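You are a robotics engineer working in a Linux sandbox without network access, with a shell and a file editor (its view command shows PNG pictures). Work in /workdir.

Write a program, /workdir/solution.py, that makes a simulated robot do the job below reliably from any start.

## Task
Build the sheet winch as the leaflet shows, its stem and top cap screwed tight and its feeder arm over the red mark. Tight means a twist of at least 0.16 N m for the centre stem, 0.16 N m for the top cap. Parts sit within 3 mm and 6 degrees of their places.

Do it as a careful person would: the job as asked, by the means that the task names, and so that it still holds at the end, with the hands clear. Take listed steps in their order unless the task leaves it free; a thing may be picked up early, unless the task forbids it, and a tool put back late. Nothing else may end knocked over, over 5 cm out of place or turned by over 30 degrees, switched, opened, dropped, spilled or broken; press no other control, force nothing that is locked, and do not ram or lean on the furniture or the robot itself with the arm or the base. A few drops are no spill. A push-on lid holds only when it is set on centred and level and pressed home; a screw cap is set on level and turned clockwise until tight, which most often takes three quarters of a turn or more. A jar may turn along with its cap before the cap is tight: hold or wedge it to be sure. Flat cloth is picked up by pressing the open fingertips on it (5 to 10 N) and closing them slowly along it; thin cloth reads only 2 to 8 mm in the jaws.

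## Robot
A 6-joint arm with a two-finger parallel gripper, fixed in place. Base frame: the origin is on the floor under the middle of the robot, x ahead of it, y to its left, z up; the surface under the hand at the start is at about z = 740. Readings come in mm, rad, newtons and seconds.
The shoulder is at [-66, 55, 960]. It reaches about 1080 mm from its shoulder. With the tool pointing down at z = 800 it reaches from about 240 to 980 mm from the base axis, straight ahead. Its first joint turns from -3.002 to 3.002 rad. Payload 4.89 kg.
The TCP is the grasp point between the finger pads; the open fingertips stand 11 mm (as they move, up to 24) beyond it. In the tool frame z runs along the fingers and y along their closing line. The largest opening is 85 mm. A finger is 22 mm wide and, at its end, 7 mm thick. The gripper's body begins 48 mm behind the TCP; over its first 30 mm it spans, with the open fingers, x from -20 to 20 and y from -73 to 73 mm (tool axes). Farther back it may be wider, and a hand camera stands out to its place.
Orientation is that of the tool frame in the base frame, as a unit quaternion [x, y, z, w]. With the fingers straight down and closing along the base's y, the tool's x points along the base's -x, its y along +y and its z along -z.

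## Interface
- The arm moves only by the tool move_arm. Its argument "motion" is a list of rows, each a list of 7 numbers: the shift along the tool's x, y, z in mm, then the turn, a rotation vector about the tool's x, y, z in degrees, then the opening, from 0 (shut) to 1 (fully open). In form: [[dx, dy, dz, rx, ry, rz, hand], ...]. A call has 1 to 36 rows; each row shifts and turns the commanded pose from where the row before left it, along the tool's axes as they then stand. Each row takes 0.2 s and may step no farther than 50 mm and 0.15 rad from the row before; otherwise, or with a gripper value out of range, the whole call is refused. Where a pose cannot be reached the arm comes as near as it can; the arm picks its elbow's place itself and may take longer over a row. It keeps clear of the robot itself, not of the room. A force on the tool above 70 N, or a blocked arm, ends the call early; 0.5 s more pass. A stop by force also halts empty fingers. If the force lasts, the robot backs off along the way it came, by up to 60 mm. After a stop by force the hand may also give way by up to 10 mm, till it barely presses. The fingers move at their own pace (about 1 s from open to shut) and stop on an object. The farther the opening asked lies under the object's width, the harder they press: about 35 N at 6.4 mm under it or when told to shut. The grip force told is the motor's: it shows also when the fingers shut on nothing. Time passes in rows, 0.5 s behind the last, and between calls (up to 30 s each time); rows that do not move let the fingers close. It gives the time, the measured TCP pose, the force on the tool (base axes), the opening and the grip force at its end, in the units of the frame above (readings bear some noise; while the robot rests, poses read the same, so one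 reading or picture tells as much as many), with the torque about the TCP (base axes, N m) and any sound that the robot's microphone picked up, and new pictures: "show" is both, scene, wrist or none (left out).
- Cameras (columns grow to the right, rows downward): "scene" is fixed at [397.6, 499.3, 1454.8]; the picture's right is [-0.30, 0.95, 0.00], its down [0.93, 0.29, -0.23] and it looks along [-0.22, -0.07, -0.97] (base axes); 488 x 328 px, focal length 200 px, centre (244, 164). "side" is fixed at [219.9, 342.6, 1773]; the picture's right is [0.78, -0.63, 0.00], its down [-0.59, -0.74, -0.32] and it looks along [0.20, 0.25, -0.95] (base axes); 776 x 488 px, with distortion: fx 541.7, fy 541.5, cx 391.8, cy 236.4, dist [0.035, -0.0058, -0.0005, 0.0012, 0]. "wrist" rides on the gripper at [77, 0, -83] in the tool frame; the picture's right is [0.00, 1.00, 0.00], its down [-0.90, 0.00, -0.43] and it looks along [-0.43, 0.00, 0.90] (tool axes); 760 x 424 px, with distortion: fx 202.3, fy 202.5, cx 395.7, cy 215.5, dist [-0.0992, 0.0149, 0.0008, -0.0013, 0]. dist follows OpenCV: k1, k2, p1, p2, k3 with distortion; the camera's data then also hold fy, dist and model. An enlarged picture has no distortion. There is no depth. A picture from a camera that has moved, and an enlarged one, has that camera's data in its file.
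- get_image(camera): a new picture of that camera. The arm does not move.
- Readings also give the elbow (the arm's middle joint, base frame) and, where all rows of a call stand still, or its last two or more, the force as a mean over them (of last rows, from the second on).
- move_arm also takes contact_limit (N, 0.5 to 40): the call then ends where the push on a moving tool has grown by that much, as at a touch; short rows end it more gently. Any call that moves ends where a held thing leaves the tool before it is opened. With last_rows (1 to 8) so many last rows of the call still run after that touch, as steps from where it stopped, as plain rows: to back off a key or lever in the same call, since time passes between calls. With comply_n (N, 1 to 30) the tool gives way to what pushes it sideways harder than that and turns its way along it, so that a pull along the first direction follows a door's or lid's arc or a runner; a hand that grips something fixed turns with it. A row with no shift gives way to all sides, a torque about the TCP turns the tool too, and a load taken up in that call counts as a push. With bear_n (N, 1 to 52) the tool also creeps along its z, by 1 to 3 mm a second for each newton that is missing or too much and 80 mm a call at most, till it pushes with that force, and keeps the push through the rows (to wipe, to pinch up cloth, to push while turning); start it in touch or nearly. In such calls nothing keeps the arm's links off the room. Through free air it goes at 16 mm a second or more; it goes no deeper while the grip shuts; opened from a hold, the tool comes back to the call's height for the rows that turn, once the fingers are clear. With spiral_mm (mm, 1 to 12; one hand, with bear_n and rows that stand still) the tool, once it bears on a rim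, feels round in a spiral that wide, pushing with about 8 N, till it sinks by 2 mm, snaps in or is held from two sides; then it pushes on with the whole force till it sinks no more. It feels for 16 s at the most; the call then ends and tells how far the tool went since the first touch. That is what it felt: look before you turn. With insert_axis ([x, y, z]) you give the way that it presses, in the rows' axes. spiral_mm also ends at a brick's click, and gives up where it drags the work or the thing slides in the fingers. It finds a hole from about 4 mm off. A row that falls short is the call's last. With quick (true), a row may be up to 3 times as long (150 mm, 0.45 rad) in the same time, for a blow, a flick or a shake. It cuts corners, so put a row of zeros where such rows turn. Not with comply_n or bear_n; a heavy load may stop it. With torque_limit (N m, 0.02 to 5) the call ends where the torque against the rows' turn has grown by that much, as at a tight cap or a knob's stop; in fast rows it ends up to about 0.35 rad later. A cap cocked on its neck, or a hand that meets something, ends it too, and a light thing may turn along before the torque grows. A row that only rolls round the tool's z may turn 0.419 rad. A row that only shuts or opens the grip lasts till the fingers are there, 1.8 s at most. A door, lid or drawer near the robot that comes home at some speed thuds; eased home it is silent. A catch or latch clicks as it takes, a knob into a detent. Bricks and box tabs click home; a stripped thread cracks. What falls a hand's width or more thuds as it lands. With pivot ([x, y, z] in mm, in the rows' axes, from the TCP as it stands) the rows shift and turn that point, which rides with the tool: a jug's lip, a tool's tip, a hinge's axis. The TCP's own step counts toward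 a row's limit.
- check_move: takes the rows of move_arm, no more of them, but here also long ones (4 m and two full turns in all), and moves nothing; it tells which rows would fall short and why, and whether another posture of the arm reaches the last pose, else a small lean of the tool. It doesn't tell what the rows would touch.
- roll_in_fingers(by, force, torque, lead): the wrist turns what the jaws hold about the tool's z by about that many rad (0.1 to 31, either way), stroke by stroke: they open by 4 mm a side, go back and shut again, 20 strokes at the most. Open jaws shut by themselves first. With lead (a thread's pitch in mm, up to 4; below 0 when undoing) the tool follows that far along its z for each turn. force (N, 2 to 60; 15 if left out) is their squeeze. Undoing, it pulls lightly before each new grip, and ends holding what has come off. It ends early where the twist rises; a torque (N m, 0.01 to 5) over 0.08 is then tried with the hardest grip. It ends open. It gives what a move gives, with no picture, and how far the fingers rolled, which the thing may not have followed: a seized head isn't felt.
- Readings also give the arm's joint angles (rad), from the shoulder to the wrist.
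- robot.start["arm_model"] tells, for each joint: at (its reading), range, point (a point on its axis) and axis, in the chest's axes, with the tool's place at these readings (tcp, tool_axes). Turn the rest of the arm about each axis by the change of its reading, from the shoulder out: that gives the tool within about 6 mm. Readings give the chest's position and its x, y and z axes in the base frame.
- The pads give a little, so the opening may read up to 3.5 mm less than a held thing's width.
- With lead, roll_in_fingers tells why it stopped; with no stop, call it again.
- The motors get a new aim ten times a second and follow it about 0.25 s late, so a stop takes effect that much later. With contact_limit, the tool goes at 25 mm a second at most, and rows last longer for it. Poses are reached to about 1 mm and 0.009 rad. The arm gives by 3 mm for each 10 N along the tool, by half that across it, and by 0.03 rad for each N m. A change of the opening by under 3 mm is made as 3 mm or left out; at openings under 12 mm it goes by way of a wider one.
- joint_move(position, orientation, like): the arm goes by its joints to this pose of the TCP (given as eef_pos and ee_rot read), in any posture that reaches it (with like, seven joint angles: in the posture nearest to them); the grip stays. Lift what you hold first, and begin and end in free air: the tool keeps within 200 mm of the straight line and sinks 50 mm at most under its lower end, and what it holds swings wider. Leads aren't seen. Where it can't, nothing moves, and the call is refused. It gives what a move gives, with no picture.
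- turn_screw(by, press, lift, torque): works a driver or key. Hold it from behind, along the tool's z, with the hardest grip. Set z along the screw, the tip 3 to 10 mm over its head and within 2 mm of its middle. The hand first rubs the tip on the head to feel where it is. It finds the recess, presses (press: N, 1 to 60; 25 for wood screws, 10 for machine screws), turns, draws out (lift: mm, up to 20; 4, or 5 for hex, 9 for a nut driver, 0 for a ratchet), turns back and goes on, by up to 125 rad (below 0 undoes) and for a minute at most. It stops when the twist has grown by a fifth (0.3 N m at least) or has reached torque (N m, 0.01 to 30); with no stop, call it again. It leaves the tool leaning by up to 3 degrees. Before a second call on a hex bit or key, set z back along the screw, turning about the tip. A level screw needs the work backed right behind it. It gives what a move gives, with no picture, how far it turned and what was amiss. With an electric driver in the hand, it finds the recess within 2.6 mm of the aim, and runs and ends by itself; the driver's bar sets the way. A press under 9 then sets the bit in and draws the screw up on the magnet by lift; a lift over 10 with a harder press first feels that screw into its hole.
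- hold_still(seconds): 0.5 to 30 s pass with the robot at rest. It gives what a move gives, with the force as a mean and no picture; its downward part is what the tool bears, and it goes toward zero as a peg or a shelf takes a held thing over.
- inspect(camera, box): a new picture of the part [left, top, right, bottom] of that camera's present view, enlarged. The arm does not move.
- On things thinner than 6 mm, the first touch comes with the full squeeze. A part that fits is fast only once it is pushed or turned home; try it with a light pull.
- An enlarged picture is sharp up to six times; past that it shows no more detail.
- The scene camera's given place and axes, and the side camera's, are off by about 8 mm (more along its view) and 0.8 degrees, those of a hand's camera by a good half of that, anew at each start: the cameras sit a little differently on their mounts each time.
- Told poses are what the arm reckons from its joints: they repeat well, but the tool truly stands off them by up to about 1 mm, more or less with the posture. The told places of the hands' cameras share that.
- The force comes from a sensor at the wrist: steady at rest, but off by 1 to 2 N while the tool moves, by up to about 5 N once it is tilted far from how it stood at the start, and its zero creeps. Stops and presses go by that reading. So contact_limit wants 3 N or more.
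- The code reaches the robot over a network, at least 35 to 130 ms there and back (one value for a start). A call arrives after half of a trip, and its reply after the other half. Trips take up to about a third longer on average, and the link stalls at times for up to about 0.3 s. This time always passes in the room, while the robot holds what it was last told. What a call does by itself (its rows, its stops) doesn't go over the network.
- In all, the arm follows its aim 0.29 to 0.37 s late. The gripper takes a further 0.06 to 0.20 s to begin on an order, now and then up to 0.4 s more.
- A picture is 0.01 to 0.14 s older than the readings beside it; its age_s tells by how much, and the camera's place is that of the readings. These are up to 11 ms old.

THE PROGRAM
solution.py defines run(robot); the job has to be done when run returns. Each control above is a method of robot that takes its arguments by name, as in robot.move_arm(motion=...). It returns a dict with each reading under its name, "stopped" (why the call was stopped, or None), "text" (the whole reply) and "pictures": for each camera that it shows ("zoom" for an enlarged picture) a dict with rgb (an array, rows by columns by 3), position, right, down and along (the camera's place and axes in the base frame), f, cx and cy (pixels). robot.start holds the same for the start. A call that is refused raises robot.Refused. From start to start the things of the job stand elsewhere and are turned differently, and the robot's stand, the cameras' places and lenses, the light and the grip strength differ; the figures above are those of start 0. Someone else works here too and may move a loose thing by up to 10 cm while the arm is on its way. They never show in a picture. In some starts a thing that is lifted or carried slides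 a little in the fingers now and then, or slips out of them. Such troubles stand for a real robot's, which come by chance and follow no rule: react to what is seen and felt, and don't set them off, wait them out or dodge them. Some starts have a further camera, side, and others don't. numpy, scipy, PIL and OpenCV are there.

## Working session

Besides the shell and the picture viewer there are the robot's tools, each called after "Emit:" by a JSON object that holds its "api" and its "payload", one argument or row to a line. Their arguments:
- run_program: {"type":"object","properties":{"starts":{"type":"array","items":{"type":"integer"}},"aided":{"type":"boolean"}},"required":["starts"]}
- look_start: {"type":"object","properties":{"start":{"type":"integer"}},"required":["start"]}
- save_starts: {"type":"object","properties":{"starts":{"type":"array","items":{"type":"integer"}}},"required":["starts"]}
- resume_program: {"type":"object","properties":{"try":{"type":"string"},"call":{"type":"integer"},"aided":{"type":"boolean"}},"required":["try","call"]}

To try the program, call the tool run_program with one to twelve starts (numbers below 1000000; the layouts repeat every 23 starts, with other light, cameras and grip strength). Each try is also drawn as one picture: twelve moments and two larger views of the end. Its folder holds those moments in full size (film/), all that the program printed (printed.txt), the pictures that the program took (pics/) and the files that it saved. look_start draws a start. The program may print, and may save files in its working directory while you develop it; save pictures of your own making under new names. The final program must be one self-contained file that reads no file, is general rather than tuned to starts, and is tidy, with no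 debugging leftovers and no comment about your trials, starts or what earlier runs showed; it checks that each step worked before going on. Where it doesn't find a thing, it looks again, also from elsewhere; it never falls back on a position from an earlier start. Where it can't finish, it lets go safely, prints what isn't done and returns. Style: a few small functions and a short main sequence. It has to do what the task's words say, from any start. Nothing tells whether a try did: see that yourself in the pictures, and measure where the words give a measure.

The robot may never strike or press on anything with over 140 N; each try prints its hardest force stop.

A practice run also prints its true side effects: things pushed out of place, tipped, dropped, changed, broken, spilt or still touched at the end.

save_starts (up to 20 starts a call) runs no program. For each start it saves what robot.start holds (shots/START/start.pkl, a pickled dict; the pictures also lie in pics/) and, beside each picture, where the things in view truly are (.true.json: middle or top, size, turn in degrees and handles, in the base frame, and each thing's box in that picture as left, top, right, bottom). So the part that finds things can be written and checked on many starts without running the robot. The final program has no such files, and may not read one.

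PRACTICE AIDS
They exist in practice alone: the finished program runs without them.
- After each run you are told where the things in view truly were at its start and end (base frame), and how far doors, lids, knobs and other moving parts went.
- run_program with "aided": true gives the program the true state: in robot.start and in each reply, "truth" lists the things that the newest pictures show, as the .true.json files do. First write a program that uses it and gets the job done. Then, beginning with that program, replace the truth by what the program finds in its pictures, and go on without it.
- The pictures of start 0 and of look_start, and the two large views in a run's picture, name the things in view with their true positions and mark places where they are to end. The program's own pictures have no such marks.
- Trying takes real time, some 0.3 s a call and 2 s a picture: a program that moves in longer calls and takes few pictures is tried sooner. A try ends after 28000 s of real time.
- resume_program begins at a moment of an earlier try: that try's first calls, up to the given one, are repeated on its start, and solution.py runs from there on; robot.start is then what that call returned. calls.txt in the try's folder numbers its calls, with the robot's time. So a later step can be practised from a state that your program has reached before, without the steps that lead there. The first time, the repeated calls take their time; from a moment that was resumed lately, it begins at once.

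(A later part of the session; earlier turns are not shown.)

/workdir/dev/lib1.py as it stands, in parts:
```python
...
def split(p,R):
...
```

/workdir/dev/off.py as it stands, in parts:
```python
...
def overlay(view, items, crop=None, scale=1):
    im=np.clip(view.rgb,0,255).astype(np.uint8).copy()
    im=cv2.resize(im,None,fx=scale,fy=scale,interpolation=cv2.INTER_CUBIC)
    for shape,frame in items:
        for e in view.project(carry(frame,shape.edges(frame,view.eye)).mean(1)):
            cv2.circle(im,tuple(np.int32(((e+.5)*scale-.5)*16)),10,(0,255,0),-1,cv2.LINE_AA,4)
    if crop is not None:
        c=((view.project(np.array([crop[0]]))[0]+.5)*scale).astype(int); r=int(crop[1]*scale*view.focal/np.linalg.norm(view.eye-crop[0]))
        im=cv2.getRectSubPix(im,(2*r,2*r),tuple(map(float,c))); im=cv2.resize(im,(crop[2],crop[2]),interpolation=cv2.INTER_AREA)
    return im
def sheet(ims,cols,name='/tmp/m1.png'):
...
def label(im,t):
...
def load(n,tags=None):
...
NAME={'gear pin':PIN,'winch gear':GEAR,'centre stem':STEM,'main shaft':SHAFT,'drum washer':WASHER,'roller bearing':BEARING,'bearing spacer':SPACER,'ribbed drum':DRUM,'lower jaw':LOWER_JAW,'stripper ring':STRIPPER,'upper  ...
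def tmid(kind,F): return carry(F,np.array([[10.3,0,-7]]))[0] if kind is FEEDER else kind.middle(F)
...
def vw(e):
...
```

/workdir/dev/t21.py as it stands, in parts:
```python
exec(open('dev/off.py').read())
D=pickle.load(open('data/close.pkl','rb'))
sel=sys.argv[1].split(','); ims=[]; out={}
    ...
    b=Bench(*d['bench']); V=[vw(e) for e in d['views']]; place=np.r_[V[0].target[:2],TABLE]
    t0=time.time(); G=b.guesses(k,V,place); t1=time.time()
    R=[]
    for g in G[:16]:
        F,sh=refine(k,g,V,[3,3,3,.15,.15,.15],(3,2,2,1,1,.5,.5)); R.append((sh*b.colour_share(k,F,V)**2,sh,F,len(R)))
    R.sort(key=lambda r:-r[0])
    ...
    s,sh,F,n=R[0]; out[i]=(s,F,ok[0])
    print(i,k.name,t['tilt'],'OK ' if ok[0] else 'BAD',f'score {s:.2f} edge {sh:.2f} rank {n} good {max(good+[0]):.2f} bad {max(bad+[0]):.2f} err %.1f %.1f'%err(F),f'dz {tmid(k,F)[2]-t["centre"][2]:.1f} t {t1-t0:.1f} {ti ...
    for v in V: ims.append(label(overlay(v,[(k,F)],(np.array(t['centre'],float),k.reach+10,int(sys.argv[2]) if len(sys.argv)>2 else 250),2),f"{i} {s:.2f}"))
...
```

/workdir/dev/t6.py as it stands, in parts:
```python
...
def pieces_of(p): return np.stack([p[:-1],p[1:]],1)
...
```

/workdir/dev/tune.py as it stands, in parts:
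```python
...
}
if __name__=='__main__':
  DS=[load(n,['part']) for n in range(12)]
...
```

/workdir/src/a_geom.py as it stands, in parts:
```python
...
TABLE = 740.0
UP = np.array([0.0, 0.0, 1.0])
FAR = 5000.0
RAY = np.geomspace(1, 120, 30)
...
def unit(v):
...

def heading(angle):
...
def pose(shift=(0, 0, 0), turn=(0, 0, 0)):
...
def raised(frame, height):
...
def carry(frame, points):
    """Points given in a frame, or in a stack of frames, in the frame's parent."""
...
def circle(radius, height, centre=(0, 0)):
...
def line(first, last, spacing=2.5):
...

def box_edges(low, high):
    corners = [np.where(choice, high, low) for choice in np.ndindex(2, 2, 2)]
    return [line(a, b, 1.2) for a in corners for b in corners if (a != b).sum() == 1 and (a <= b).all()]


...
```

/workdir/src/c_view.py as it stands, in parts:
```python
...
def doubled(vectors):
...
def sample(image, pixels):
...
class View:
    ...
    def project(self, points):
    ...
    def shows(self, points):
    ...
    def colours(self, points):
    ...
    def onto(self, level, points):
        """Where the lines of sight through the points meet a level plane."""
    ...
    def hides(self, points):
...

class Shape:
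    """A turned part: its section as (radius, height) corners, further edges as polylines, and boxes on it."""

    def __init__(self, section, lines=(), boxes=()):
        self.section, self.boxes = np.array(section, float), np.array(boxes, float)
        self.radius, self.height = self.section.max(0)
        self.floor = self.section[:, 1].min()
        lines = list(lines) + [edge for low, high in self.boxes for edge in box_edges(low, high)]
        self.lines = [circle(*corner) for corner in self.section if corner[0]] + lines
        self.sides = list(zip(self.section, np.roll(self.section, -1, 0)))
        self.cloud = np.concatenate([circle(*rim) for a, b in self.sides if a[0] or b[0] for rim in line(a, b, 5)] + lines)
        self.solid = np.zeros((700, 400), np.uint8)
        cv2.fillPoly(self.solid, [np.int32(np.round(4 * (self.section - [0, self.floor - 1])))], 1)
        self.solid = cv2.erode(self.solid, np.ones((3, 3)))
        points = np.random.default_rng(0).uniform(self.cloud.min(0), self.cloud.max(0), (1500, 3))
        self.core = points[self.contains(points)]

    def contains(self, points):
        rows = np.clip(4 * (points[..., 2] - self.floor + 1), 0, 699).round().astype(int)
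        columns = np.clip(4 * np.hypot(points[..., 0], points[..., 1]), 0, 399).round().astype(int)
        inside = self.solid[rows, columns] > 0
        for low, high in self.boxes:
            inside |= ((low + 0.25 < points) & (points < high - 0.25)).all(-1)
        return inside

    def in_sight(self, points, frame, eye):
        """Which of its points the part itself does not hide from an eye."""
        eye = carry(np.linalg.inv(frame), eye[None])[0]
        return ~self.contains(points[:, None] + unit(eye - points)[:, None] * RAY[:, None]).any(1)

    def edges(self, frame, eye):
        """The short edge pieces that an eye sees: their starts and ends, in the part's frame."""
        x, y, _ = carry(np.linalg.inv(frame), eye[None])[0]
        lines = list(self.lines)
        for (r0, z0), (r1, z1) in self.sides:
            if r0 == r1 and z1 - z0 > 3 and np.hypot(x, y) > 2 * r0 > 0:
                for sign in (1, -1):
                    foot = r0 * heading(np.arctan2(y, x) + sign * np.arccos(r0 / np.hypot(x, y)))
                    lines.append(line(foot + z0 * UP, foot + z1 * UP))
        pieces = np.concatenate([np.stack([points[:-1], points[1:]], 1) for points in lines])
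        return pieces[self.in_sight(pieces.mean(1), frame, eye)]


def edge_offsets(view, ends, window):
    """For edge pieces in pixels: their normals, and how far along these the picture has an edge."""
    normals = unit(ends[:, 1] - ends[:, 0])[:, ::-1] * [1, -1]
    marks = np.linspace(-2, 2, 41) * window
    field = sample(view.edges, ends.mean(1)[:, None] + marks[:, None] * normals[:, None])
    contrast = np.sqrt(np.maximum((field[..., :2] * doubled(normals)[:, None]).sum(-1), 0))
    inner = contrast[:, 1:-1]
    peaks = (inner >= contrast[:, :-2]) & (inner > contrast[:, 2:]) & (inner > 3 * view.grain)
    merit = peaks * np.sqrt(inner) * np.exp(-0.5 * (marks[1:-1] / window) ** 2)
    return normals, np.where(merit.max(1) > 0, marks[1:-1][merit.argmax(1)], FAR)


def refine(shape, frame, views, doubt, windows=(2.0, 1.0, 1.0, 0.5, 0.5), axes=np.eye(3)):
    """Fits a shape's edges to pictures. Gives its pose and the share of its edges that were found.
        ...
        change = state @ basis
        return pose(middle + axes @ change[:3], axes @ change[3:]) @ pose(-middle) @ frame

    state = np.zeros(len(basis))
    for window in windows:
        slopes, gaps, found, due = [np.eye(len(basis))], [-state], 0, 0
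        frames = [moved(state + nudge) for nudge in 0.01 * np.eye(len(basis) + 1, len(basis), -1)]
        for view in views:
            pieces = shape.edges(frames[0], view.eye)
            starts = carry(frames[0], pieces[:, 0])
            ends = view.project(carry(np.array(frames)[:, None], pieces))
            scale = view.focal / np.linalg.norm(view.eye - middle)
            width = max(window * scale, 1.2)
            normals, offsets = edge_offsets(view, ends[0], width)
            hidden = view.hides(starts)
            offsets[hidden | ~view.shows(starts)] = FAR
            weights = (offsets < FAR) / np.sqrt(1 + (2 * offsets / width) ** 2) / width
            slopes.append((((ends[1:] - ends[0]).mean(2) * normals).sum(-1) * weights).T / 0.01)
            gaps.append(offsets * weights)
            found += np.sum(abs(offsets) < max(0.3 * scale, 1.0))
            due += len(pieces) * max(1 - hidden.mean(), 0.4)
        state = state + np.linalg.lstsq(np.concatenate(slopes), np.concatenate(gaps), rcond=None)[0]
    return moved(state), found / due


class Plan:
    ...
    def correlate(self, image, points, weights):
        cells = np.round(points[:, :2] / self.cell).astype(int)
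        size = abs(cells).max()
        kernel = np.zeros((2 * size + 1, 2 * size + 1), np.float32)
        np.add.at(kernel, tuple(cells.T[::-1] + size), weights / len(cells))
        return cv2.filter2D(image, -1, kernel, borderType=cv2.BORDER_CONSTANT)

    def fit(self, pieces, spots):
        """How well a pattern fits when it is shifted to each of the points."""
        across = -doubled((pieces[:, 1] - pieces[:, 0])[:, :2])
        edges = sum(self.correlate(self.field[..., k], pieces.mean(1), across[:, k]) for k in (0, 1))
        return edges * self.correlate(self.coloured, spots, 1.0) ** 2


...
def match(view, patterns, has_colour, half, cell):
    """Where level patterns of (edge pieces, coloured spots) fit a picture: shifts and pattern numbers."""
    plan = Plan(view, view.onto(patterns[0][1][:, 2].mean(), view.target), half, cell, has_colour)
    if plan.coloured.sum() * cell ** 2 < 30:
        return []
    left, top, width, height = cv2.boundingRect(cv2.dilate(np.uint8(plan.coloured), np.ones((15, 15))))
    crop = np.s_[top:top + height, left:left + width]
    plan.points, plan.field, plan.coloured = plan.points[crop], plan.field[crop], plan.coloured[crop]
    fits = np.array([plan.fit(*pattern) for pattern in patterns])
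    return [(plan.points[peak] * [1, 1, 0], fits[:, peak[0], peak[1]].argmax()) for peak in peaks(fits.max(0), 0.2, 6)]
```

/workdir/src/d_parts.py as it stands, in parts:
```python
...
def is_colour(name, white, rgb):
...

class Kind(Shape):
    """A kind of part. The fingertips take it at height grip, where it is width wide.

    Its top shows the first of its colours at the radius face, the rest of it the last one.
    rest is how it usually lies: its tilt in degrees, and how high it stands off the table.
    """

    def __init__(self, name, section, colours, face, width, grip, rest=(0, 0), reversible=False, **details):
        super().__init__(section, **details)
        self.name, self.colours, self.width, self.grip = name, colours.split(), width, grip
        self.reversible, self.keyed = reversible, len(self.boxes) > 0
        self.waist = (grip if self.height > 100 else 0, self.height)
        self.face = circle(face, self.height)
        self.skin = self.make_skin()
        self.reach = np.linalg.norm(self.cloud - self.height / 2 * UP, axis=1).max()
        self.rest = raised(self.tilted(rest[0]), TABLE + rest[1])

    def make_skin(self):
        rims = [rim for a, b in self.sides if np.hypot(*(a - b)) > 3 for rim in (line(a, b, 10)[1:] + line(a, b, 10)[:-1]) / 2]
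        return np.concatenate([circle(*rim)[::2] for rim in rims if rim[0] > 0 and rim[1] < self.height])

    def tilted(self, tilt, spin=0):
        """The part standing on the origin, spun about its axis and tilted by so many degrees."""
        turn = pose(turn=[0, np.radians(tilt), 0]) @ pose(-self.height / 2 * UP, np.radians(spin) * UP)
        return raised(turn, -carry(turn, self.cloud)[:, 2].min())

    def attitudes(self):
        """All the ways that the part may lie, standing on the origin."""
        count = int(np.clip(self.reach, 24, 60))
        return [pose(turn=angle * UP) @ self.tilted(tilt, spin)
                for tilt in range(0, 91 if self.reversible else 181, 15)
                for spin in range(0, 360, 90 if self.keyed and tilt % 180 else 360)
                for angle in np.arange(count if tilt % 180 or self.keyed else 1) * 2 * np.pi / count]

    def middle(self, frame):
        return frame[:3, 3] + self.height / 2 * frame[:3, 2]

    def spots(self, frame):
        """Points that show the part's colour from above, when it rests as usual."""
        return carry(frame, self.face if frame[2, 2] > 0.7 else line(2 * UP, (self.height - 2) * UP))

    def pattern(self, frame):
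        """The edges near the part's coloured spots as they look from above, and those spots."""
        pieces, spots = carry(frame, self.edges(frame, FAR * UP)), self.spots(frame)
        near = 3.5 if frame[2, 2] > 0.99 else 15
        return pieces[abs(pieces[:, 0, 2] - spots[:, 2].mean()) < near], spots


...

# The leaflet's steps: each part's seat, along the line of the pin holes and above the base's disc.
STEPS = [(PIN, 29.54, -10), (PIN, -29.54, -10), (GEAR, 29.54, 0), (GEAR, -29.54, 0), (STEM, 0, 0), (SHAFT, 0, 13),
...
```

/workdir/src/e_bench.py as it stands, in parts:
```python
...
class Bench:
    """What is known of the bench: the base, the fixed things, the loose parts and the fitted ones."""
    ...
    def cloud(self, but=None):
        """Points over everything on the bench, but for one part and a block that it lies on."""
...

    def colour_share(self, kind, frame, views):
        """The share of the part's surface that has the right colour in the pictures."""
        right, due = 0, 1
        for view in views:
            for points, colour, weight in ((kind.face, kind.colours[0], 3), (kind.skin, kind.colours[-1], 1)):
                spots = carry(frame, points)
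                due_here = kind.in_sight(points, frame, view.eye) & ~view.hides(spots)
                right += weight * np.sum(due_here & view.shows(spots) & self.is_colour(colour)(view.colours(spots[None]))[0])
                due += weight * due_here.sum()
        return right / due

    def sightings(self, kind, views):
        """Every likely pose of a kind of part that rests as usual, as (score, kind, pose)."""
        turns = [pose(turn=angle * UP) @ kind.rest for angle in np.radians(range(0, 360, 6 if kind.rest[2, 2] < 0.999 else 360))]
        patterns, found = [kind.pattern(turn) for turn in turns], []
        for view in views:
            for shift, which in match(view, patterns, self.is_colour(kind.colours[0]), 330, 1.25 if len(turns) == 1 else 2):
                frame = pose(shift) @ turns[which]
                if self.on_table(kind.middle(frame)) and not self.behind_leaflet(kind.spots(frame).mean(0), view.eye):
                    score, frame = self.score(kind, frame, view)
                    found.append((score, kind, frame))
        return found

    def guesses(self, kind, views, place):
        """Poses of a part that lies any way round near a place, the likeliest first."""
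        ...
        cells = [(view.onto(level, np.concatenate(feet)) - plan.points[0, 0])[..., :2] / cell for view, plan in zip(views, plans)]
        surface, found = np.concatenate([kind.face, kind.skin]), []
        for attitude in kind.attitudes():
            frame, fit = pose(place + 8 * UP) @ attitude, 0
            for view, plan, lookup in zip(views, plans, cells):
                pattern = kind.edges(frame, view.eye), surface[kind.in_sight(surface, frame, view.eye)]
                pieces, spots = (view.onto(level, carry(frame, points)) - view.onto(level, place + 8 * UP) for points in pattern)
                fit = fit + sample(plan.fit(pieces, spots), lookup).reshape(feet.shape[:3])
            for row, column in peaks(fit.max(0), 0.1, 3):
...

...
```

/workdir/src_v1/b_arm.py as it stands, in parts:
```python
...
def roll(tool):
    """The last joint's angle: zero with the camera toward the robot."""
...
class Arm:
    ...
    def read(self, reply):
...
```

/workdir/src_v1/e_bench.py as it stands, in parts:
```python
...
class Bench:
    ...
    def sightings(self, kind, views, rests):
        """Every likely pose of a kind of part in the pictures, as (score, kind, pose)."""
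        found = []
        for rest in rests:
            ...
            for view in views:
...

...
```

```bash
cd /workdir; cat > dev/t22.py <<'E'
# show found/not-found edges at pose from truth + yaw scan
exec(open('dev/off.py').read())
D=pickle.load(open('data/close.pkl','rb'))
def truepose(k,t,V):
    best=None
    for spin in ((0,90,180,270) if k.keyed else (0,)):
      for a in np.radians(range(0,360,8)):
        F=pose(turn=a*UP)@k.tilted(t['tilt'],spin); F=pose(np.array(t['centre'])+[0,0,1]-tmid(k,F))@F
        G,sh=refine(k,F,V,[.7,.7,.7,.01,.01,.08],(3,2,1,.5))
        sh*=0.3+Bench(*d['bench']).colour_share(k,G,V)
        if best is None or sh>best[0]: best=(sh,G)
    return best[1]
def show(v,k,F,c,r,size,scale=3):
    im=cv2.resize(np.clip(v.rgb,0,255).astype(np.uint8),None,fx=scale,fy=scale,interpolation=cv2.INTER_CUBIC)
    P=carry(F,k.edges(F,v.eye)); ends=v.project(P); s=v.focal/np.linalg.norm(v.eye-c)
    n,o=edge_offsets(v,ends,max(.5*s,1.2))
    for e,x in zip(ends.mean(1),o): cv2.circle(im,tuple(np.int32(((e+.5)*scale-.5)*16)),int(16*r*s*scale/size*1.6),(0,255,0) if abs(x)<max(.3*s,1) else (255,0,0),-1,cv2.LINE_AA,4)
    cc=(v.project(np.array([c]))[0]+.5)*scale; R=int(r*s*scale)
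    return cv2.resize(cv2.getRectSubPix(im,(2*R,2*R),tuple(map(float,cc))),(size,size),interpolation=cv2.INTER_AREA)
if __name__=='__main__':
  ims=[]
  try: TP=pickle.load(open('data/close_true.pkl','rb'))
  except: TP={}
  for i in map(int,sys.argv[1].split(',')):
    d=D[i]; t=d['truth']; k=NAME[t['name']]; V=[vw(e) for e in d['views']]
    if i not in TP or len(sys.argv)>4: TP[i]=truepose(k,t,V)
    F=refine(k,TP[i],V,[.7,.7,.7,.01,.01,.03],(2,1,.5))[0]
    for v in V: ims.append(label(show(v,k,F,np.array(t['centre'],float),k.reach*.95+3,int(sys.argv[2])),f"{i} col {Bench(*d['bench']).colour_share(k,F,[v]):.2f}"))
  pickle.dump(TP,open('data/close_true.pkl','wb'))
  sheet(ims,int(sys.argv[3]))
E
python dev/t22.py 2,17,16,44,12,93 380 4
```

```text
(no output)
```

View /tmp/m1.png

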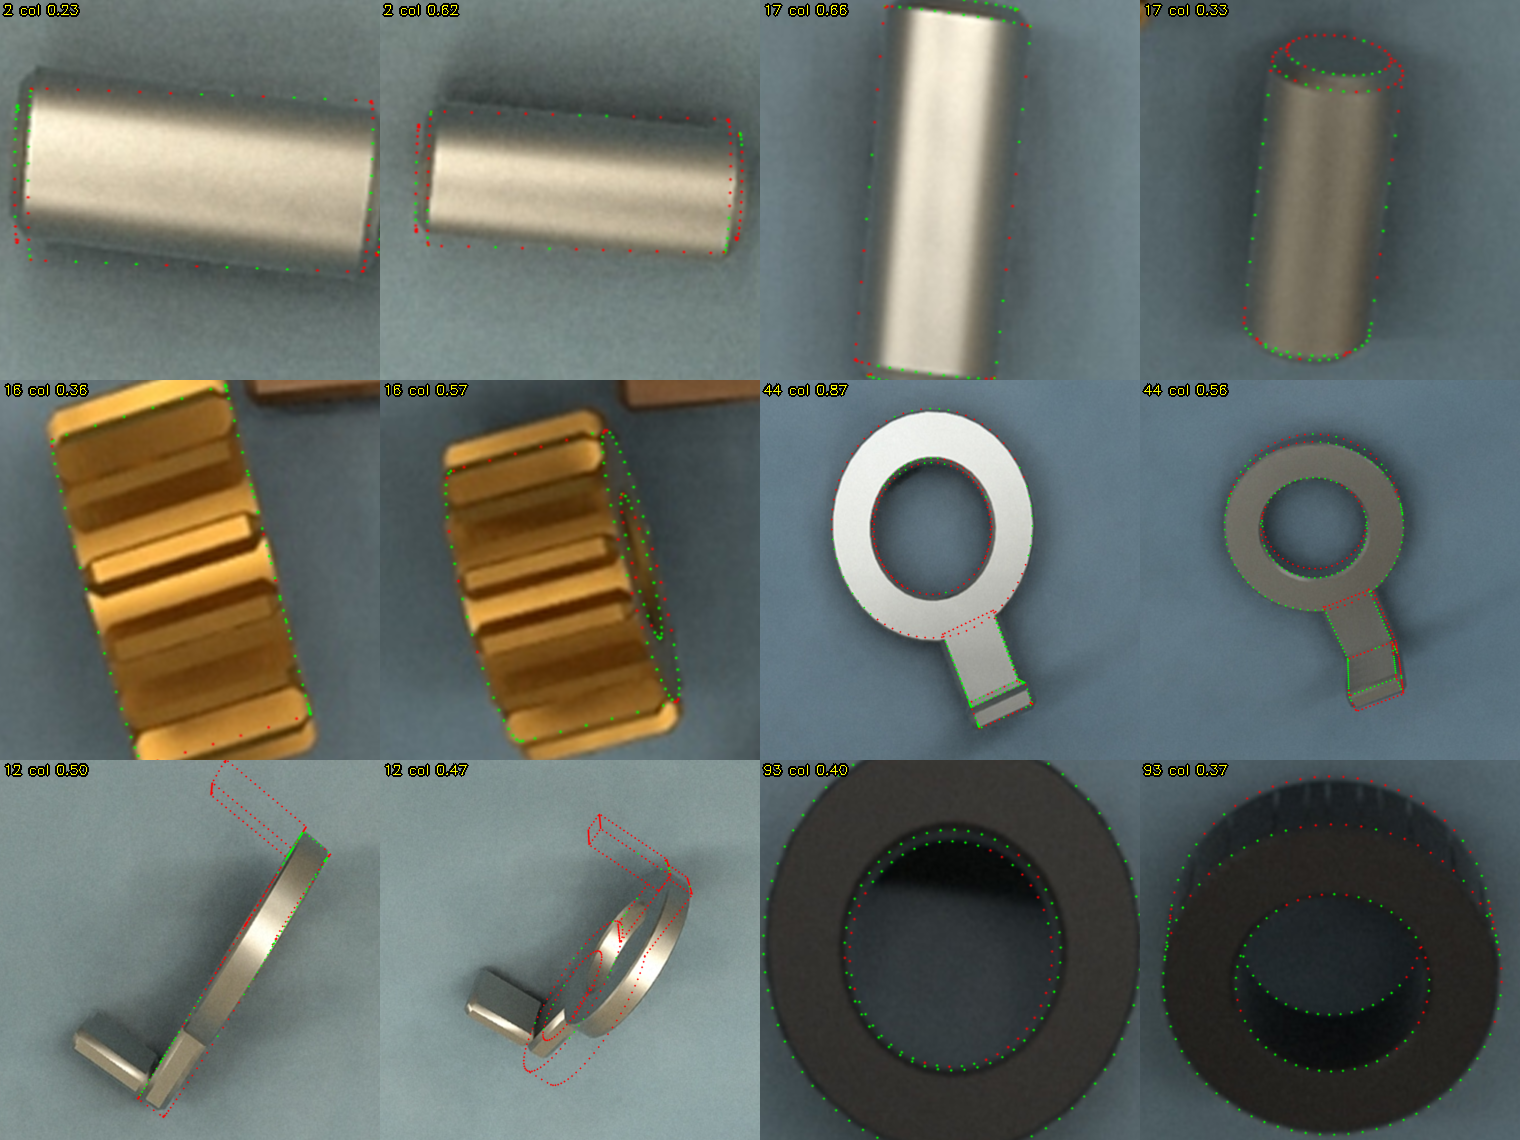

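```bash
cd /workdir; python - <<'E'
s=open('src/c_view.py').read()
a=s.index('class Shape'); b=s.index('def edge_offsets')
s=s[:a]+'''class Shape:
    """A turned part: its section as (radius, height) corners, further edges as polylines, and boxes on it.

    Steel mirrors the table wherever it doesn't face up, and shows hardly any edges there.
    """

    def __init__(self, section, lines=(), boxes=(), steel=False):
        self.section, self.boxes, self.steel = np.array(section, float), np.array(boxes, float), steel
        self.radius, self.height = self.section.max(0)
        self.floor = self.section[:, 1].min()
        self.sides = list(zip(self.section, np.roll(self.section, -1, 0)))
        self.slopes = [unit(b - a)[::-1] * [1, -1] for a, b in self.sides]
        lines = list(lines) + [edge for low, high in self.boxes for edge in box_edges(low, high)]
        rims = [(circle(*corner), (self.slopes[k - 1], self.slopes[k])) for k, corner in enumerate(self.section) if corner[0]]
        rims += [(points, ((0, 1), (0, -1))) for points in lines]
        self.pieces = np.concatenate([pieces_of(points) for points, _ in rims])
        self.faces = np.concatenate([np.stack([normals(points[1:], slope) for slope in pair], 1) for points, pair in rims])
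        self.cloud = np.concatenate([circle(*rim) for a, b in self.sides if a[0] or b[0] for rim in line(a, b, 5)] + lines)
        self.solid = np.zeros((700, 400), np.uint8)
        cv2.fillPoly(self.solid, [np.int32(np.round(4 * (self.section - [0, self.floor - 1])))], 1)
        self.solid = cv2.erode(self.solid, np.ones((3, 3)))

    def contains(self, points):
        rows = np.clip(4 * (points[..., 2] - self.floor + 1), 0, 699).round().astype(int)
        columns = np.clip(4 * np.hypot(points[..., 0], points[..., 1]), 0, 399).round().astype(int)
        inside = self.solid[rows, columns] > 0
        for low, high in self.boxes:
            inside |= ((low + 0.25 < points) & (points < high - 0.25)).all(-1)
        return inside

    def in_sight(self, points, eye):
        """Which of its points the part itself does not hide from an eye, all in the part's frame."""
        return ~self.contains(points[:, None] + unit(eye - points)[:, None] * RAY[:, None]).any(1)

    def edges(self, frame, eye):
        """The short edge pieces that an eye sees, in the part's frame, and how much each one counts."""
        eye = carry(np.linalg.inv(frame), eye[None])[0]
        bright = unit(unit(eye) + frame[2, :3])
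        pieces, weights = [self.pieces], [np.where(self.steel & ((self.faces @ bright).max(1) < 0.8), 0.2, 1)]
        for (r0, z0), (r1, z1) in self.sides:
            if r0 == r1 and z1 - z0 > 3 and np.hypot(*eye[:2]) > 2 * r0:
                outline = np.arctan2(eye[1], eye[0]), np.arccos(r0 / np.hypot(*eye[:2])), 0.2 if self.steel else 1
                gleam = np.arctan2(bright[1], bright[0]), GLEAM, 1
                for middle, spread, weight in (outline, gleam)[:1 + (self.steel and abs(bright[2]) < 0.5)]:
                    for foot in r0 * heading(np.array([middle - spread, middle + spread])):
                        pieces.append(pieces_of(line(foot + z0 * UP, foot + z1 * UP)))
                        weights.append(np.full(len(pieces[-1]), weight))
        pieces = np.concatenate(pieces)
        weights = np.concatenate(weights) * np.linalg.norm(np.cross(pieces[:, 1] - pieces[:, 0], unit(eye)), axis=1)
        seen = self.in_sight(pieces.mean(1), eye)
        return pieces[seen], weights[seen] / weights[seen].sum()


'''+s[b:]
s=s.replace('''            pieces = shape.edges(frames[0], view.eye)
''','''            pieces, shares = shape.edges(frames[0], view.eye)
''').replace('''weights = (offsets < FAR) / np.sqrt(1 + (2 * offsets / width) ** 2) / width''','''weights = (offsets < FAR) * np.sqrt(shares * len(shares) / (1 + (2 * offsets / width) ** 2)) / width''')
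s=s.replace('''found += np.sum(abs(offsets) < max(0.3 * scale, 1.0))
            due += len(pieces) * max(1 - hidden.mean(), 0.4)''','''found += shares @ (abs(offsets) < max(0.3 * scale, 1.0))
            due += max(shares @ ~hidden, 0.4)''')
s=s.replace("normals, offsets = edge_offsets(view, ends[0], width)","across, offsets = edge_offsets(view, ends[0], width)").replace(".mean(2) * normals).sum(-1) * weights)",".mean(2) * across).sum(-1) * weights)")
s=s.replace('''    normals = unit(ends[:, 1] - ends[:, 0])[:, ::-1] * [1, -1]''','''    across = unit(ends[:, 1] - ends[:, 0])[:, ::-1] * [1, -1]''').replace("marks[:, None] * normals[:, None])","marks[:, None] * across[:, None])").replace("doubled(normals)[:, None]","doubled(across)[:, None]").replace("return normals, np.where","return across, np.where")
s=s.replace("weights / len(cells))","weights)")
s=s.replace('''    def fit(self, pieces, spots):
        """How well a pattern fits when it is shifted to each of the points."""
        across = -doubled((pieces[:, 1] - pieces[:, 0])[:, :2])''','''    def fit(self, pieces, shares, spots):
        """How well a pattern fits when it is shifted to each of the points."""
        across = -doubled((pieces[:, 1] - pieces[:, 0])[:, :2]) * shares[:, None] / shares.sum()''').replace("self.correlate(self.coloured, spots, 1.0)","self.correlate(self.coloured, spots, 1 / len(spots))")
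s=s.replace("patterns[0][1][:, 2].mean()","patterns[0][2][:, 2].mean()").replace("of (edge pieces, coloured spots)","of (edge pieces, their shares, coloured spots)")
open('src/c_view.py','w').write(s)

s=open('src/a_geom.py').read()
s=s.replace("RAY =","GLEAM = 0.7\nRAY =").replace('''def box_edges''','''def pieces_of(points):
    return np.stack([points[:-1], points[1:]], 1)


def normals(points, slope):
    """The normals of a turned surface at its points, from the normal of its section."""
    return unit(points * [1, 1, 0]) * slope[0] + slope[1] * UP


def box_edges''').replace("line(a, b, 1.2)","line(a, b, 2)")
open('src/a_geom.py','w').write(s)

s=open('src/d_parts.py').read()
a=s.index('class Kind'); b=s.index("# The leaflet's steps")
s=s[:a]+'''class Kind(Shape):
    """A kind of part. The fingertips take it at height grip, where it is width wide.

    Its top shows the first of its colours at the radius face, the rest of it the last one.
    It rests on a level surface at one of its tilts, in degrees; as a rule at the first, and lift above the table.
    """

    def __init__(self, name, section, colours, face, width, grip, tilts, lift=0, reversible=False, **details):
        super().__init__(section, **details)
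        self.name, self.colours, self.width, self.grip, self.tilts = name, colours.split(), width, grip, tilts
        self.reversible, self.keyed = reversible, len(self.boxes) > 0
        self.waist = (grip if self.height > 100 else 0, self.height)
        self.reach = np.linalg.norm(self.cloud - self.height / 2 * UP, axis=1).max()
        self.rest = raised(self.tilted(tilts[0]), TABLE + lift)
        self.face = circle(face, self.height)
        bands = [(self.face, (0, 1))]
        bands += [(circle(*rim), slope) for (a, b), slope in zip(self.sides, self.slopes) if np.hypot(*(a - b)) > 3
                  for rim in pieces_of(line(a, b, 6)).mean(1) if rim[0] > 0 and rim[1] < self.height]
        self.skin = np.concatenate([points for points, _ in bands])
        self.normals = np.concatenate([normals(*band) for band in bands])
        points = np.random.default_rng(0).uniform(self.cloud.min(0), self.cloud.max(0), (1500, 3))
        self.core = points[self.contains(points)]

    def tilted(self, tilt, spin=0):
        """The part standing on the origin, spun about its axis and tilted by so many degrees."""
        turn = pose(turn=[0, np.radians(tilt), 0]) @ pose(-self.height / 2 * UP, np.radians(spin) * UP)
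        return raised(turn, -carry(turn, self.cloud)[:, 2].min())

    def attitudes(self, resting):
        """The ways that the part may rest, or else lean on something, standing on the origin."""
        count = int(np.clip(1.2 * self.reach, 24, 60))
        tilts = self.tilts if resting else range(0, 91 if self.reversible else 181, 15)
        return [pose(turn=angle * UP) @ self.tilted(tilt, spin) for tilt in tilts
                for spin in ((90, 270) if tilt == 90 else (0,) if resting else (0, 180))[:1 + self.keyed]
                for angle in np.arange(count if tilt % 180 or self.keyed else 1) * 2 * np.pi / count]

    def middle(self, frame):
        return frame[:3, 3] + self.height / 2 * frame[:3, 2]

    def lit(self, frame, eye):
        """Which points of the skin an eye sees facing up, so that they show the part's colour."""
        eye = carry(np.linalg.inv(frame), eye[None])[0]
        facing_up = self.normals @ unit(unit(eye) + frame[2, :3])
        chosen = np.flatnonzero(facing_up > 0.65)
        chosen = chosen[self.in_sight(self.skin[chosen], eye)]
        return chosen[facing_up[chosen] > facing_up[chosen].max(initial=0) - 0.13]

    def spots(self, frame):
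        """Points that show the part's colour from above, when it rests as usual."""
        return carry(frame, self.face if frame[2, 2] > 0.7 else line(2 * UP, (self.height - 2) * UP))

    def pattern(self, frame):
        """The edges near the part's coloured spots as they look from above, their shares, and those spots."""
        (pieces, shares), spots = self.edges(frame, FAR * UP), self.spots(frame)
        near = abs(carry(frame, pieces[:, 0])[:, 2] - spots[:, 2].mean()) < (3.5 if frame[2, 2] > 0.99 else 15)
        return carry(frame, pieces[near]), shares[near], spots


def ring(hole, mouth, outside, height):
    chamfer = mouth - hole
    return [(mouth, 0), (outside, 0), (outside, height), (mouth, height), (hole, height - chamfer), (hole, chamfer)]


DISC = Shape([(0, -15), (54.9, -15), (54.9, 0), (7.8, 0), (7.8, 12.7), (0, 12.7)],
             [circle(6.73, 0, (side, 0)) for side in (-29.54, 29.54)])
BOLTS_AND_HOLES = np.array([(62, 62, 0), (62, -62, 0), (-62, 62, 0), (-62, -62, 0), (29.5, 0, 0), (-29.5, 0, 0)])
PIN = Kind("gear pin", [(0, 0), (4.85, 0), (6.05, 1.1), (6.05, 27.9), (4.85, 29), (0, 29)],
           "steel grey", 3, 12, 14, (0, 90), reversible=True, steel=True)
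GEAR = Kind("gear", ring(6.55, 7.3, 12.25, 14), "brass", 9.8, 28.5, 2.5, (0, 90), reversible=True)
STEM = Kind("centre stem", [(9.2, 0), (13.2, 0), (13.2, 20), (23.9, 20), (23.9, 25.8), (13.2, 25.8), (13.2, 118.8),
                            (11.5, 118.8), (11.5, 126), (9.2, 126)], "brass", 10.4, 26.4, 52, (96.2, 0))
SHAFT = Kind("main shaft", [(0, 0), (8.5, 0), (8.5, 115.3), (11.4, 115.3), (11.4, 126.3), (10.65, 127), (0, 127)],
             "grey", 5, 22.8, 116, (0, 88.6), lift=4, steel=True)
WASHER = Kind("drum washer", ring(14.15, 15, 23.5, 4), "white grey", 19, 47, 0.5, (0,), lift=14, reversible=True)
BEARING = Kind("bearing", [(14.85, 0), (18.85, 0), (18.85, 20), (14.85, 20)], "black grey", 16.8, 37.7, 5, (0, 90),
               reversible=True, lines=[circle(18.85, 3.5), circle(18.85, 16.5)])
SPACER = Kind("red spacer", ring(14.1, 14.9, 18.2, 12), "red", 16.5, 36.4, 2, (0, 90), reversible=True)
DRUM = Kind("drum", [(49, 0), (52.1, 0), (52.1, 19), (28.1, 47), (28.1, 87), (20.1, 87), (20.1, 109.2), (19.05, 110),
                     (14.5, 110), (14.5, 30), (49, 16)], "steel grey", 16.8, 40, 90, (0, 109.5), steel=True)
LOWER_JAW = Kind("lower jaw", [(21.5, 0), (35.05, 0), (35.05, 6.1), (21.7, 9), (20.65, 8), (20.65, 0.8)],
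                 "black", 28, 70, 1, (0, 180))
STRIPPER = Kind("stripper ring", ring(20.6, 21.4, 25.8, 6), "brass", 23.5, 51.6, 1, (0,), reversible=True)
UPPER_JAW = Kind("upper jaw", [(21.6, 0), (31, 0), (35.1, 3), (35.1, 9), (34.15, 10), (21.6, 10), (20.7, 9), (20.7, 1)],
                 "blue", 28, 70, 2, (0, 180))
FEEDER = Kind("feeder arm", ring(14.1, 14.95, 23.65, 7.5), "steel grey", 19, 47.3, 0, (-19, 180, 90), steel=True,
              boxes=[[(22.7, -6.65, 0), (43, 6.65, 7.5)], [(40, -7, -21.5), (44.3, 7, 0)]])
CAP = Kind("top cap", ring(12.65, 13.45, 22.1, 19), "steel black", 17.5, 44, 4, (0, 90, 180),
           lines=[circle(14.95, 19), circle(20.15, 19)])

'''+s[b:]
open('src/d_parts.py','w').write(s)

s=open('src/e_bench.py').read()
a=s.index('    def colour_share('); b=s.index('    def sightings(')
s=s[:a]+'''    def colour_share(self, kind, frame, views):
        """The share of the part's upper side that has the right colour in the pictures."""
        right = []
        for view in views:
            lit = kind.lit(frame, view.eye)
            spots = carry(frame, kind.skin)
            top, rest = (self.is_colour(colour)(view.colours(spots[None]))[0] for colour in (kind.colours[0], kind.colours[-1]))
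            right.extend((np.where(np.arange(len(spots)) < len(kind.face), top, rest) & view.shows(spots))[lit][~view.hides(spots)[lit]])
        return sum(right) / max(len(right), 10)

'''+s[b:]
s=s.replace("def guesses(self, kind, views, place):","def guesses(self, kind, views, place, resting):").replace("kind.attitudes():","kind.attitudes(resting):")
s=s.replace("surface, found = np.concatenate([kind.face, kind.skin]), []","found = []")
s=s.replace('''                pattern = kind.edges(frame, view.eye), surface[kind.in_sight(surface, frame, view.eye)]
                pieces, spots = (view.onto(level, carry(frame, points)) - view.onto(level, place + 8 * UP) for points in pattern)
                fit = fit + sample(plan.fit(pieces, spots), lookup).reshape(feet.shape[:3])''','''                pieces, shares = kind.edges(frame, view.eye)
                pieces, spots = (view.onto(level, carry(frame, points)) - view.onto(level, place + 8 * UP)
                                 for points in (pieces, kind.skin[kind.lit(frame, view.eye)]))
                if len(spots):
                    fit = fit + sample(plan.fit(pieces, shares, spots), lookup).reshape(feet.shape[:3])''')
s=s.replace("frame, fit = pose(place + 8 * UP) @ attitude, 0","frame, fit = pose(place + 8 * UP) @ attitude, np.zeros(feet.shape[:3], np.float32)")
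open('src/e_bench.py','w').write(s)
for f in ('dev/off.py','dev/t22.py'):
    s=open(f).read(); s=s.replace("shape.edges(frame,view.eye))","shape.edges(frame,view.eye)[0])").replace("k.edges(F,v.eye))","k.edges(F,v.eye)[0])"); open(f,'w').write(s)
s=open('dev/t21.py').read()
s=s.replace('''t0=time.time(); G=b.guesses(k,V,place); t1=time.time()
    R=[]
    for g in G[:16]:
        F,sh=refine(k,g,V,[3,3,3,.15,.15,.15],(3,2,2,1,1,.5,.5)); R.append((sh*b.colour_share(k,F,V)**2,sh,F,len(R)))''','''t0=time.time(); R=[]
    for resting in (True,False):
        G=b.guesses(k,V,place,resting); t1=time.time()
        for j,g in enumerate(G[:12]):
            sw=0.15*(not resting)
            F,sh=refine(k,g,V,[3,3,3,sw,sw,.15],(3,2,2,1,1,.5,.5)); R.append((sh*b.colour_share(k,F,V)**2*(1.25 if resting else 1),sh,F,'RL'[not resting]+str(j)))
        if R and max(r[0] for r in R)>0.7: break''').replace("{time.time()-t1:.1f}","")
s=s.replace("print(i,k.name,t['tilt'],","print(i,k.name[-9:],t['tilt'],").replace("score {s:.2f} edge {sh:.2f} rank {n} good {max(good+[0]):.2f} bad {max(bad+[0]):.2f} err","e{sh:.2f} {n} g{max(good+[0]):.2f} b{max(bad+[0]):.2f} err").replace("t {t1-t0:.1f}","t{t1-t0:.0f}")
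open('dev/t21.py','w').write(s)
E
cat > dev/p21.sh <<'E'
export OMP_NUM_THREADS=1; python dev/t21.py m0 > /tmp/m0.txt 2>&1 & python dev/t21.py m1 > /tmp/m1.txt 2>&1; wait; cat /tmp/m0.txt /tmp/m1.txt | sort -k2,3 -s | cut -c1-130
E
sh dev/p21.sh
```

```text
/workdir/dev/t21.py:18: RuntimeWarning: invalid value encountered in arccos
/workdir/dev/t21.py:18: RuntimeWarning: invalid value encountered in arccos
4 ain shaft 85 OK  e0.44 R0 g0.55 b0.40 err 3.9 3.6 dz -3.4 t13 
82 ain shaft 88 OK  e0.44 R0 g0.55 b0.33 err 1.7 0.6 dz 1.6 t17 
19 ain shaft 89 OK  e0.43 R0 g0.54 b0.50 err 2.4 0.4 dz -0.8 t15 
35 ain shaft 89 OK  e0.40 R0 g0.49 b0.40 err 2.1 0.4 dz 0.3 t13 
51 ain shaft 94 OK  e0.45 R0 g0.56 b0.41 err 1.4 5.4 dz -1.3 t14 
67 ain shaft 89 OK  e0.69 R0 g0.86 b0.18 err 1.7 0.4 dz -1.4 t1 
97 ain shaft 0 OK  e0.61 R0 g0.76 b0.00 err 1.3 0.0 dz -0.9 t1 
38 bearing 0 OK  e0.71 R0 g0.88 b0.00 err 0.4 0.0 dz 0.4 t1 
70 bearing 0 OK  e0.67 R0 g0.84 b0.29 err 1.6 0.0 dz 1.2 t1 
84 bearing 0 BAD e0.59 R0 g0.00 b0.74 err 0.6 nan dz 0.4 t1 
100 bearing 0 OK  e0.53 R0 g0.66 b0.04 err 0.7 0.0 dz 0.2 t5 
37 bearing 0 OK  e0.66 R0 g0.83 b0.06 err 1.0 0.0 dz 0.4 t0 
53 bearing 0 OK  e0.62 R0 g0.77 b0.36 err 0.7 0.0 dz 0.4 t0 
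69 bearing 0 OK  e0.66 R0 g0.82 b0.36 err 0.6 0.0 dz 0.4 t1 
99 bearing 0 OK  e0.68 R0 g0.85 b0.00 err 1.1 0.0 dz 0.3 t1 
7 bearing 18 OK  e0.57 L2 g0.57 b0.36 err 1.9 1.3 dz 1.8 t3 
21 bearing 180 OK  e0.73 R0 g0.91 b0.00 err 1.6 0.0 dz 1.0 t1 
85 bearing 180 OK  e0.62 R0 g0.78 b0.00 err 1.2 0.0 dz 0.5 t1 
6 bearing 90 OK  e0.70 R0 g0.84 b0.21 err 1.3 0.0 dz -0.2 t1 
22 bearing 90 OK  e0.79 R0 g0.96 b0.26 err 1.5 0.0 dz 1.4 t1 
54 bearing 90 OK  e0.71 R0 g0.86 b0.19 err 1.1 0.0 dz 0.0 t0 
24 drum 0 BAD e0.17 R0 g0.00 b0.15 err 8.2 0.0 dz -7.4 t19 
40 drum 0 OK  e0.87 R0 g1.08 b0.09 err 1.4 0.0 dz 0.9 t2 
56 drum 0 BAD e0.37 L3 g0.00 b0.30 err 9.5 13.2 dz 6.6 t21 
72 drum 0 BAD e0.29 L6 g0.00 b0.24 err 10.0 13.3 dz 6.0 t19 
102 drum 0 OK  e0.83 R0 g1.04 b0.04 err 1.1 0.0 dz 0.7 t2 
8 drum 110 OK  e0.22 R0 g0.25 b0.19 err 2.9 0.5 dz -0.7 t20 
87 drum 15 OK  e0.37 L6 g0.35 b0.29 err 2.0 1.7 dz 0.6 t19 
  tilt=np.degrees(np.arccos(F[2,2])); e=min(abs(tilt-t['tilt']),abs(180-tilt-t['tilt'])) if k.reversible else abs(tilt-t['tilt'])
  tilt=np.degrees(np.arccos(F[2,2])); e=min(abs(tilt-t['tilt']),abs(180-tilt-t['tilt'])) if k.reversible else abs(tilt-t['tilt'])
86 ed spacer 0 OK  e0.71 R0 g0.89 b0.04 err 0.6 0.0 dz 0.5 t1 
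23 ed spacer 180 OK  e0.72 R0 g0.90 b0.04 err 1.4 0.0 dz 1.2 t0 
39 ed spacer 9 OK  e0.75 L11 g0.75 b0.56 err 0.6 0.0 dz -0.2 t3 
55 ed spacer 180 OK  e0.68 R0 g0.85 b0.03 err 1.0 0.0 dz 1.0 t0 
71 ed spacer 0 OK  e0.72 R0 g0.90 b0.05 err 1.3 0.0 dz 0.7 t0 
101 ed spacer 90 OK  e0.73 R2 g0.91 b0.06 err 1.1 0.0 dz 1.1 t0 
12 eeder arm 90 BAD e0.35 R2 g0.40 b0.44 err 22.9 0.0 dz 2.4 t29 
28 eeder arm 180 OK  e0.60 R0 g0.76 b0.66 err 2.0 0.0 dz 0.9 t4 
44 eeder arm 180 OK  e0.61 R5 g0.76 b0.65 err 1.0 0.0 dz -0.3 t4 
60 eeder arm 19 OK  e0.49 R0 g0.62 b0.29 err 0.9 0.0 dz 0.9 t29 
106 eeder arm 19 OK  e0.63 R2 g0.78 b0.42 err 1.2 0.0 dz 0.7 t4 
75 eeder arm 180 OK  e0.58 R0 g0.72 b0.63 err 1.2 0.0 dz 0.2 t4 
91 eeder arm 19 OK  e0.55 R0 g0.69 b0.52 err 1.8 0.0 dz 1.7 t31 
18 gear 0 OK  e0.72 R0 g0.90 b0.12 err 1.3 0.0 dz 0.9 t0 
48 gear 0 OK  e0.76 R0 g0.95 b0.11 err 1.6 0.0 dz 1.2 t0 
50 gear 0 OK  e0.77 R0 g0.96 b0.29 err 1.3 0.0 dz 1.2 t0 
3 gear 0 OK  e0.78 R0 g0.98 b0.31 err 1.5 0.0 dz 1.1 t0 
81 gear 0 OK  e0.63 R0 g0.79 b0.11 err 1.1 0.0 dz 1.0 t0 
34 gear 180 OK  e0.72 R0 g0.90 b0.08 err 0.8 0.0 dz -0.1 t0 
66 gear 180 OK  e0.70 R0 g0.88 b0.09 err 1.4 0.0 dz 0.6 t1 
16 gear 90 OK  e0.80 R0 g0.66 b0.58 err 2.4 0.0 dz 2.3 t3 
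32 gear 90 OK  e0.53 R4 g0.57 b0.40 err 1.8 0.0 dz 0.9 t3 
1 gear 90 OK  e0.64 R1 g0.53 b0.37 err 1.4 0.0 dz 1.2 t3 
79 gear 90 OK  e0.53 R3 g0.62 b0.29 err 2.8 0.0 dz 2.6 t3 
95 gear 90 OK  e0.73 R3 g0.60 b0.39 err 2.3 0.0 dz 2.1 t3 
64 gear none
0 gear pin 90 OK  e0.48 R2 g0.60 b0.35 err 2.6 0.0 dz 0.7 t3 
2 gear pin 90 OK  e0.48 R0 g0.60 b0.38 err 1.3 0.0 dz 0.5 t3 
78 gear pin 90 OK  e0.51 R1 g0.63 b0.37 err 0.2 0.0 dz 0.0 t3 
80 gear pin 90 OK  e0.52 R1 g0.66 b0.33 err 1.8 0.0 dz 1.4 t3 
94 gear pin 90 OK  e0.69 R1 g0.86 b0.22 err 0.7 0.0 dz -0.5 t0 
96 gear pin 90 OK  e0.60 R1 g0.72 b0.20 err 1.1 0.0 dz 1.0 t0 
15 gear pin 0 OK  e0.89 R0 g1.12 b0.23 err 1.6 0.0 dz 1.4 t0 
17 gear pin 90 OK  e0.57 R1 g0.71 b0.22 err 1.6 0.0 dz 1.2 t0 
31 gear pin 90 OK  e0.70 R0 g0.87 b0.38 err 2.5 0.0 dz 0.2 t0 
33 gear pin 90 OK  e0.39 R0 g0.49 b0.42 err 2.2 0.0 dz -0.7 t3 
47 gear pin 90 OK  e0.63 R1 g0.79 b0.14 err 1.2 0.0 dz 1.1 t0 
49 gear pin 90 OK  e0.60 R1 g0.75 b0.26 err 1.1 0.0 dz 1.0 t0 
63 gear pin 0 OK  e0.71 R0 g0.88 b0.33 err 1.0 0.0 dz 0.1 t0 
65 gear pin 90 OK  e0.50 R0 g0.62 b0.36 err 2.7 0.0 dz 1.8 t3 
88 lower jaw 0 OK  e0.80 R0 g1.00 b0.78 err 1.4 0.0 dz 1.3 t0 
9 lower jaw 0 OK  e0.76 R0 g0.96 b0.77 err 1.5 0.0 dz 1.1 t0 
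25 lower jaw 0 OK  e0.80 R0 g1.00 b0.85 err 2.0 0.0 dz 1.8 t0 
41 lower jaw 0 OK  e0.81 R0 g1.02 b0.84 err 1.4 0.0 dz 1.2 t0 
57 lower jaw 12 OK  e0.79 L3 g0.79 b0.56 err 1.6 0.1 dz 1.4 t8 
73 lower jaw 0 OK  e0.89 R0 g1.11 b0.89 err 1.6 0.0 dz 1.3 t0 
103 lower jaw 0 OK  e0.74 R0 g0.73 b0.61 err 1.3 0.0 dz 1.2 t0 
76 ntre stem 90 OK  e0.83 L0 g0.83 b0.33 err 1.6 0.2 dz 0.9 t17 
92 ntre stem 96 OK  e0.76 R0 g0.95 b0.31 err 1.0 0.2 dz -0.1 t2 
13 ntre stem 105 OK  e0.78 L0 g0.77 b0.46 err 1.2 0.0 dz 0.4 t14 
29 ntre stem 83 OK  e0.77 L2 g0.76 b0.34 err 0.6 0.3 dz 0.4 t14 
45 ntre stem 96 OK  e0.73 R1 g0.89 b0.25 err 1.0 0.2 dz 0.2 t1 
61 ntre stem 85 OK  e0.77 L0 g0.77 b0.41 err 1.4 0.0 dz 1.1 t15 
107 ntre stem 96 OK  e0.74 R0 g0.92 b0.15 err 1.1 0.2 dz 0.1 t2 
10 pper ring 0 OK  e0.59 R0 g0.54 b0.00 err 1.2 0.0 dz 0.5 t4 
26 pper ring 11 OK  e0.49 L7 g0.28 b0.22 err 1.5 0.4 dz 1.0 t4 
42 pper ring 0 OK  e0.62 R0 g0.78 b0.00 err 1.0 0.0 dz 0.4 t0 
58 pper ring 0 OK  e0.58 R0 g0.73 b0.00 err 1.2 0.0 dz 1.0 t0 
74 pper ring 180 OK  e0.62 R0 g0.78 b0.00 err 1.2 0.0 dz 0.6 t0 
104 pper ring 0 OK  e0.56 R0 g0.69 b0.00 err 1.5 0.0 dz 0.2 t5 
89 pper ring 0 OK  e0.52 R0 g0.64 b0.00 err 0.9 0.0 dz 0.6 t4 
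14 top cap 0 OK  e0.83 R0 g1.04 b0.02 err 2.0 0.0 dz 1.7 t1 
30 top cap 0 OK  e0.78 R0 g0.98 b0.01 err 2.5 0.0 dz 2.4 t1 
46 top cap 0 OK  e0.85 R0 g1.06 b0.01 err 1.3 0.0 dz 0.8 t1 
62 top cap 143 OK  e0.40 L9 g0.36 b0.16 err 1.0 0.2 dz -0.3 t7 
108 top cap 0 OK  e0.76 R0 g0.94 b0.01 err 1.5 0.0 dz 1.2 t1 
77 top cap 0 BAD e0.82 R0 g0.00 b1.03 err 2.3 nan dz 1.7 t1 
93 top cap 180 OK  e0.71 R0 g0.88 b0.05 err 1.4 0.0 dz 1.2 t1 
20 um washer 180 OK  e0.68 R0 g0.85 b0.11 err 1.3 0.0 dz 1.1 t0 
36 um washer 8 OK  e0.71 L7 g0.46 b0.46 err 1.3 1.1 dz 0.7 t3 
52 um washer 180 OK  e0.67 R0 g0.84 b0.00 err 0.8 0.0 dz 0.6 t0 
68 um washer 20 OK  e0.74 L0 g0.74 b0.37 err 1.4 0.3 dz 0.5 t4 
98 um washer 158 OK  e0.74 L7 g0.74 b0.41 err 0.6 0.1 dz 0.0 t3 
5 um washer 0 OK  e0.64 R0 g0.80 b0.00 err 2.1 0.0 dz 1.5 t0 
83 um washer 180 OK  e0.48 R0 g0.32 b0.00 err 1.2 0.0 dz 1.0 t3 
90 upper jaw 12 OK  e0.64 L7 g0.64 b0.44 err 1.1 0.2 dz 1.1 t8 
11 upper jaw 10 OK  e0.70 L2 g0.70 b0.52 err 1.4 0.2 dz 1.1 t8 
27 upper jaw 166 OK  e0.78 L6 g0.78 b0.52 err 1.4 0.6 dz 1.1 t8 
43 upper jaw 0 OK  e0.70 R0 g0.88 b0.54 err 1.2 0.0 dz 0.2 t0 
59 upper jaw 0 OK  e0.55 R0 g0.34 b0.19 err 1.2 0.0 dz 1.1 t8 
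105 upper jaw 172 OK  e0.59 L6 g0.59 b0.56 err 1.0 0.3 dz 0.1 t9 
```

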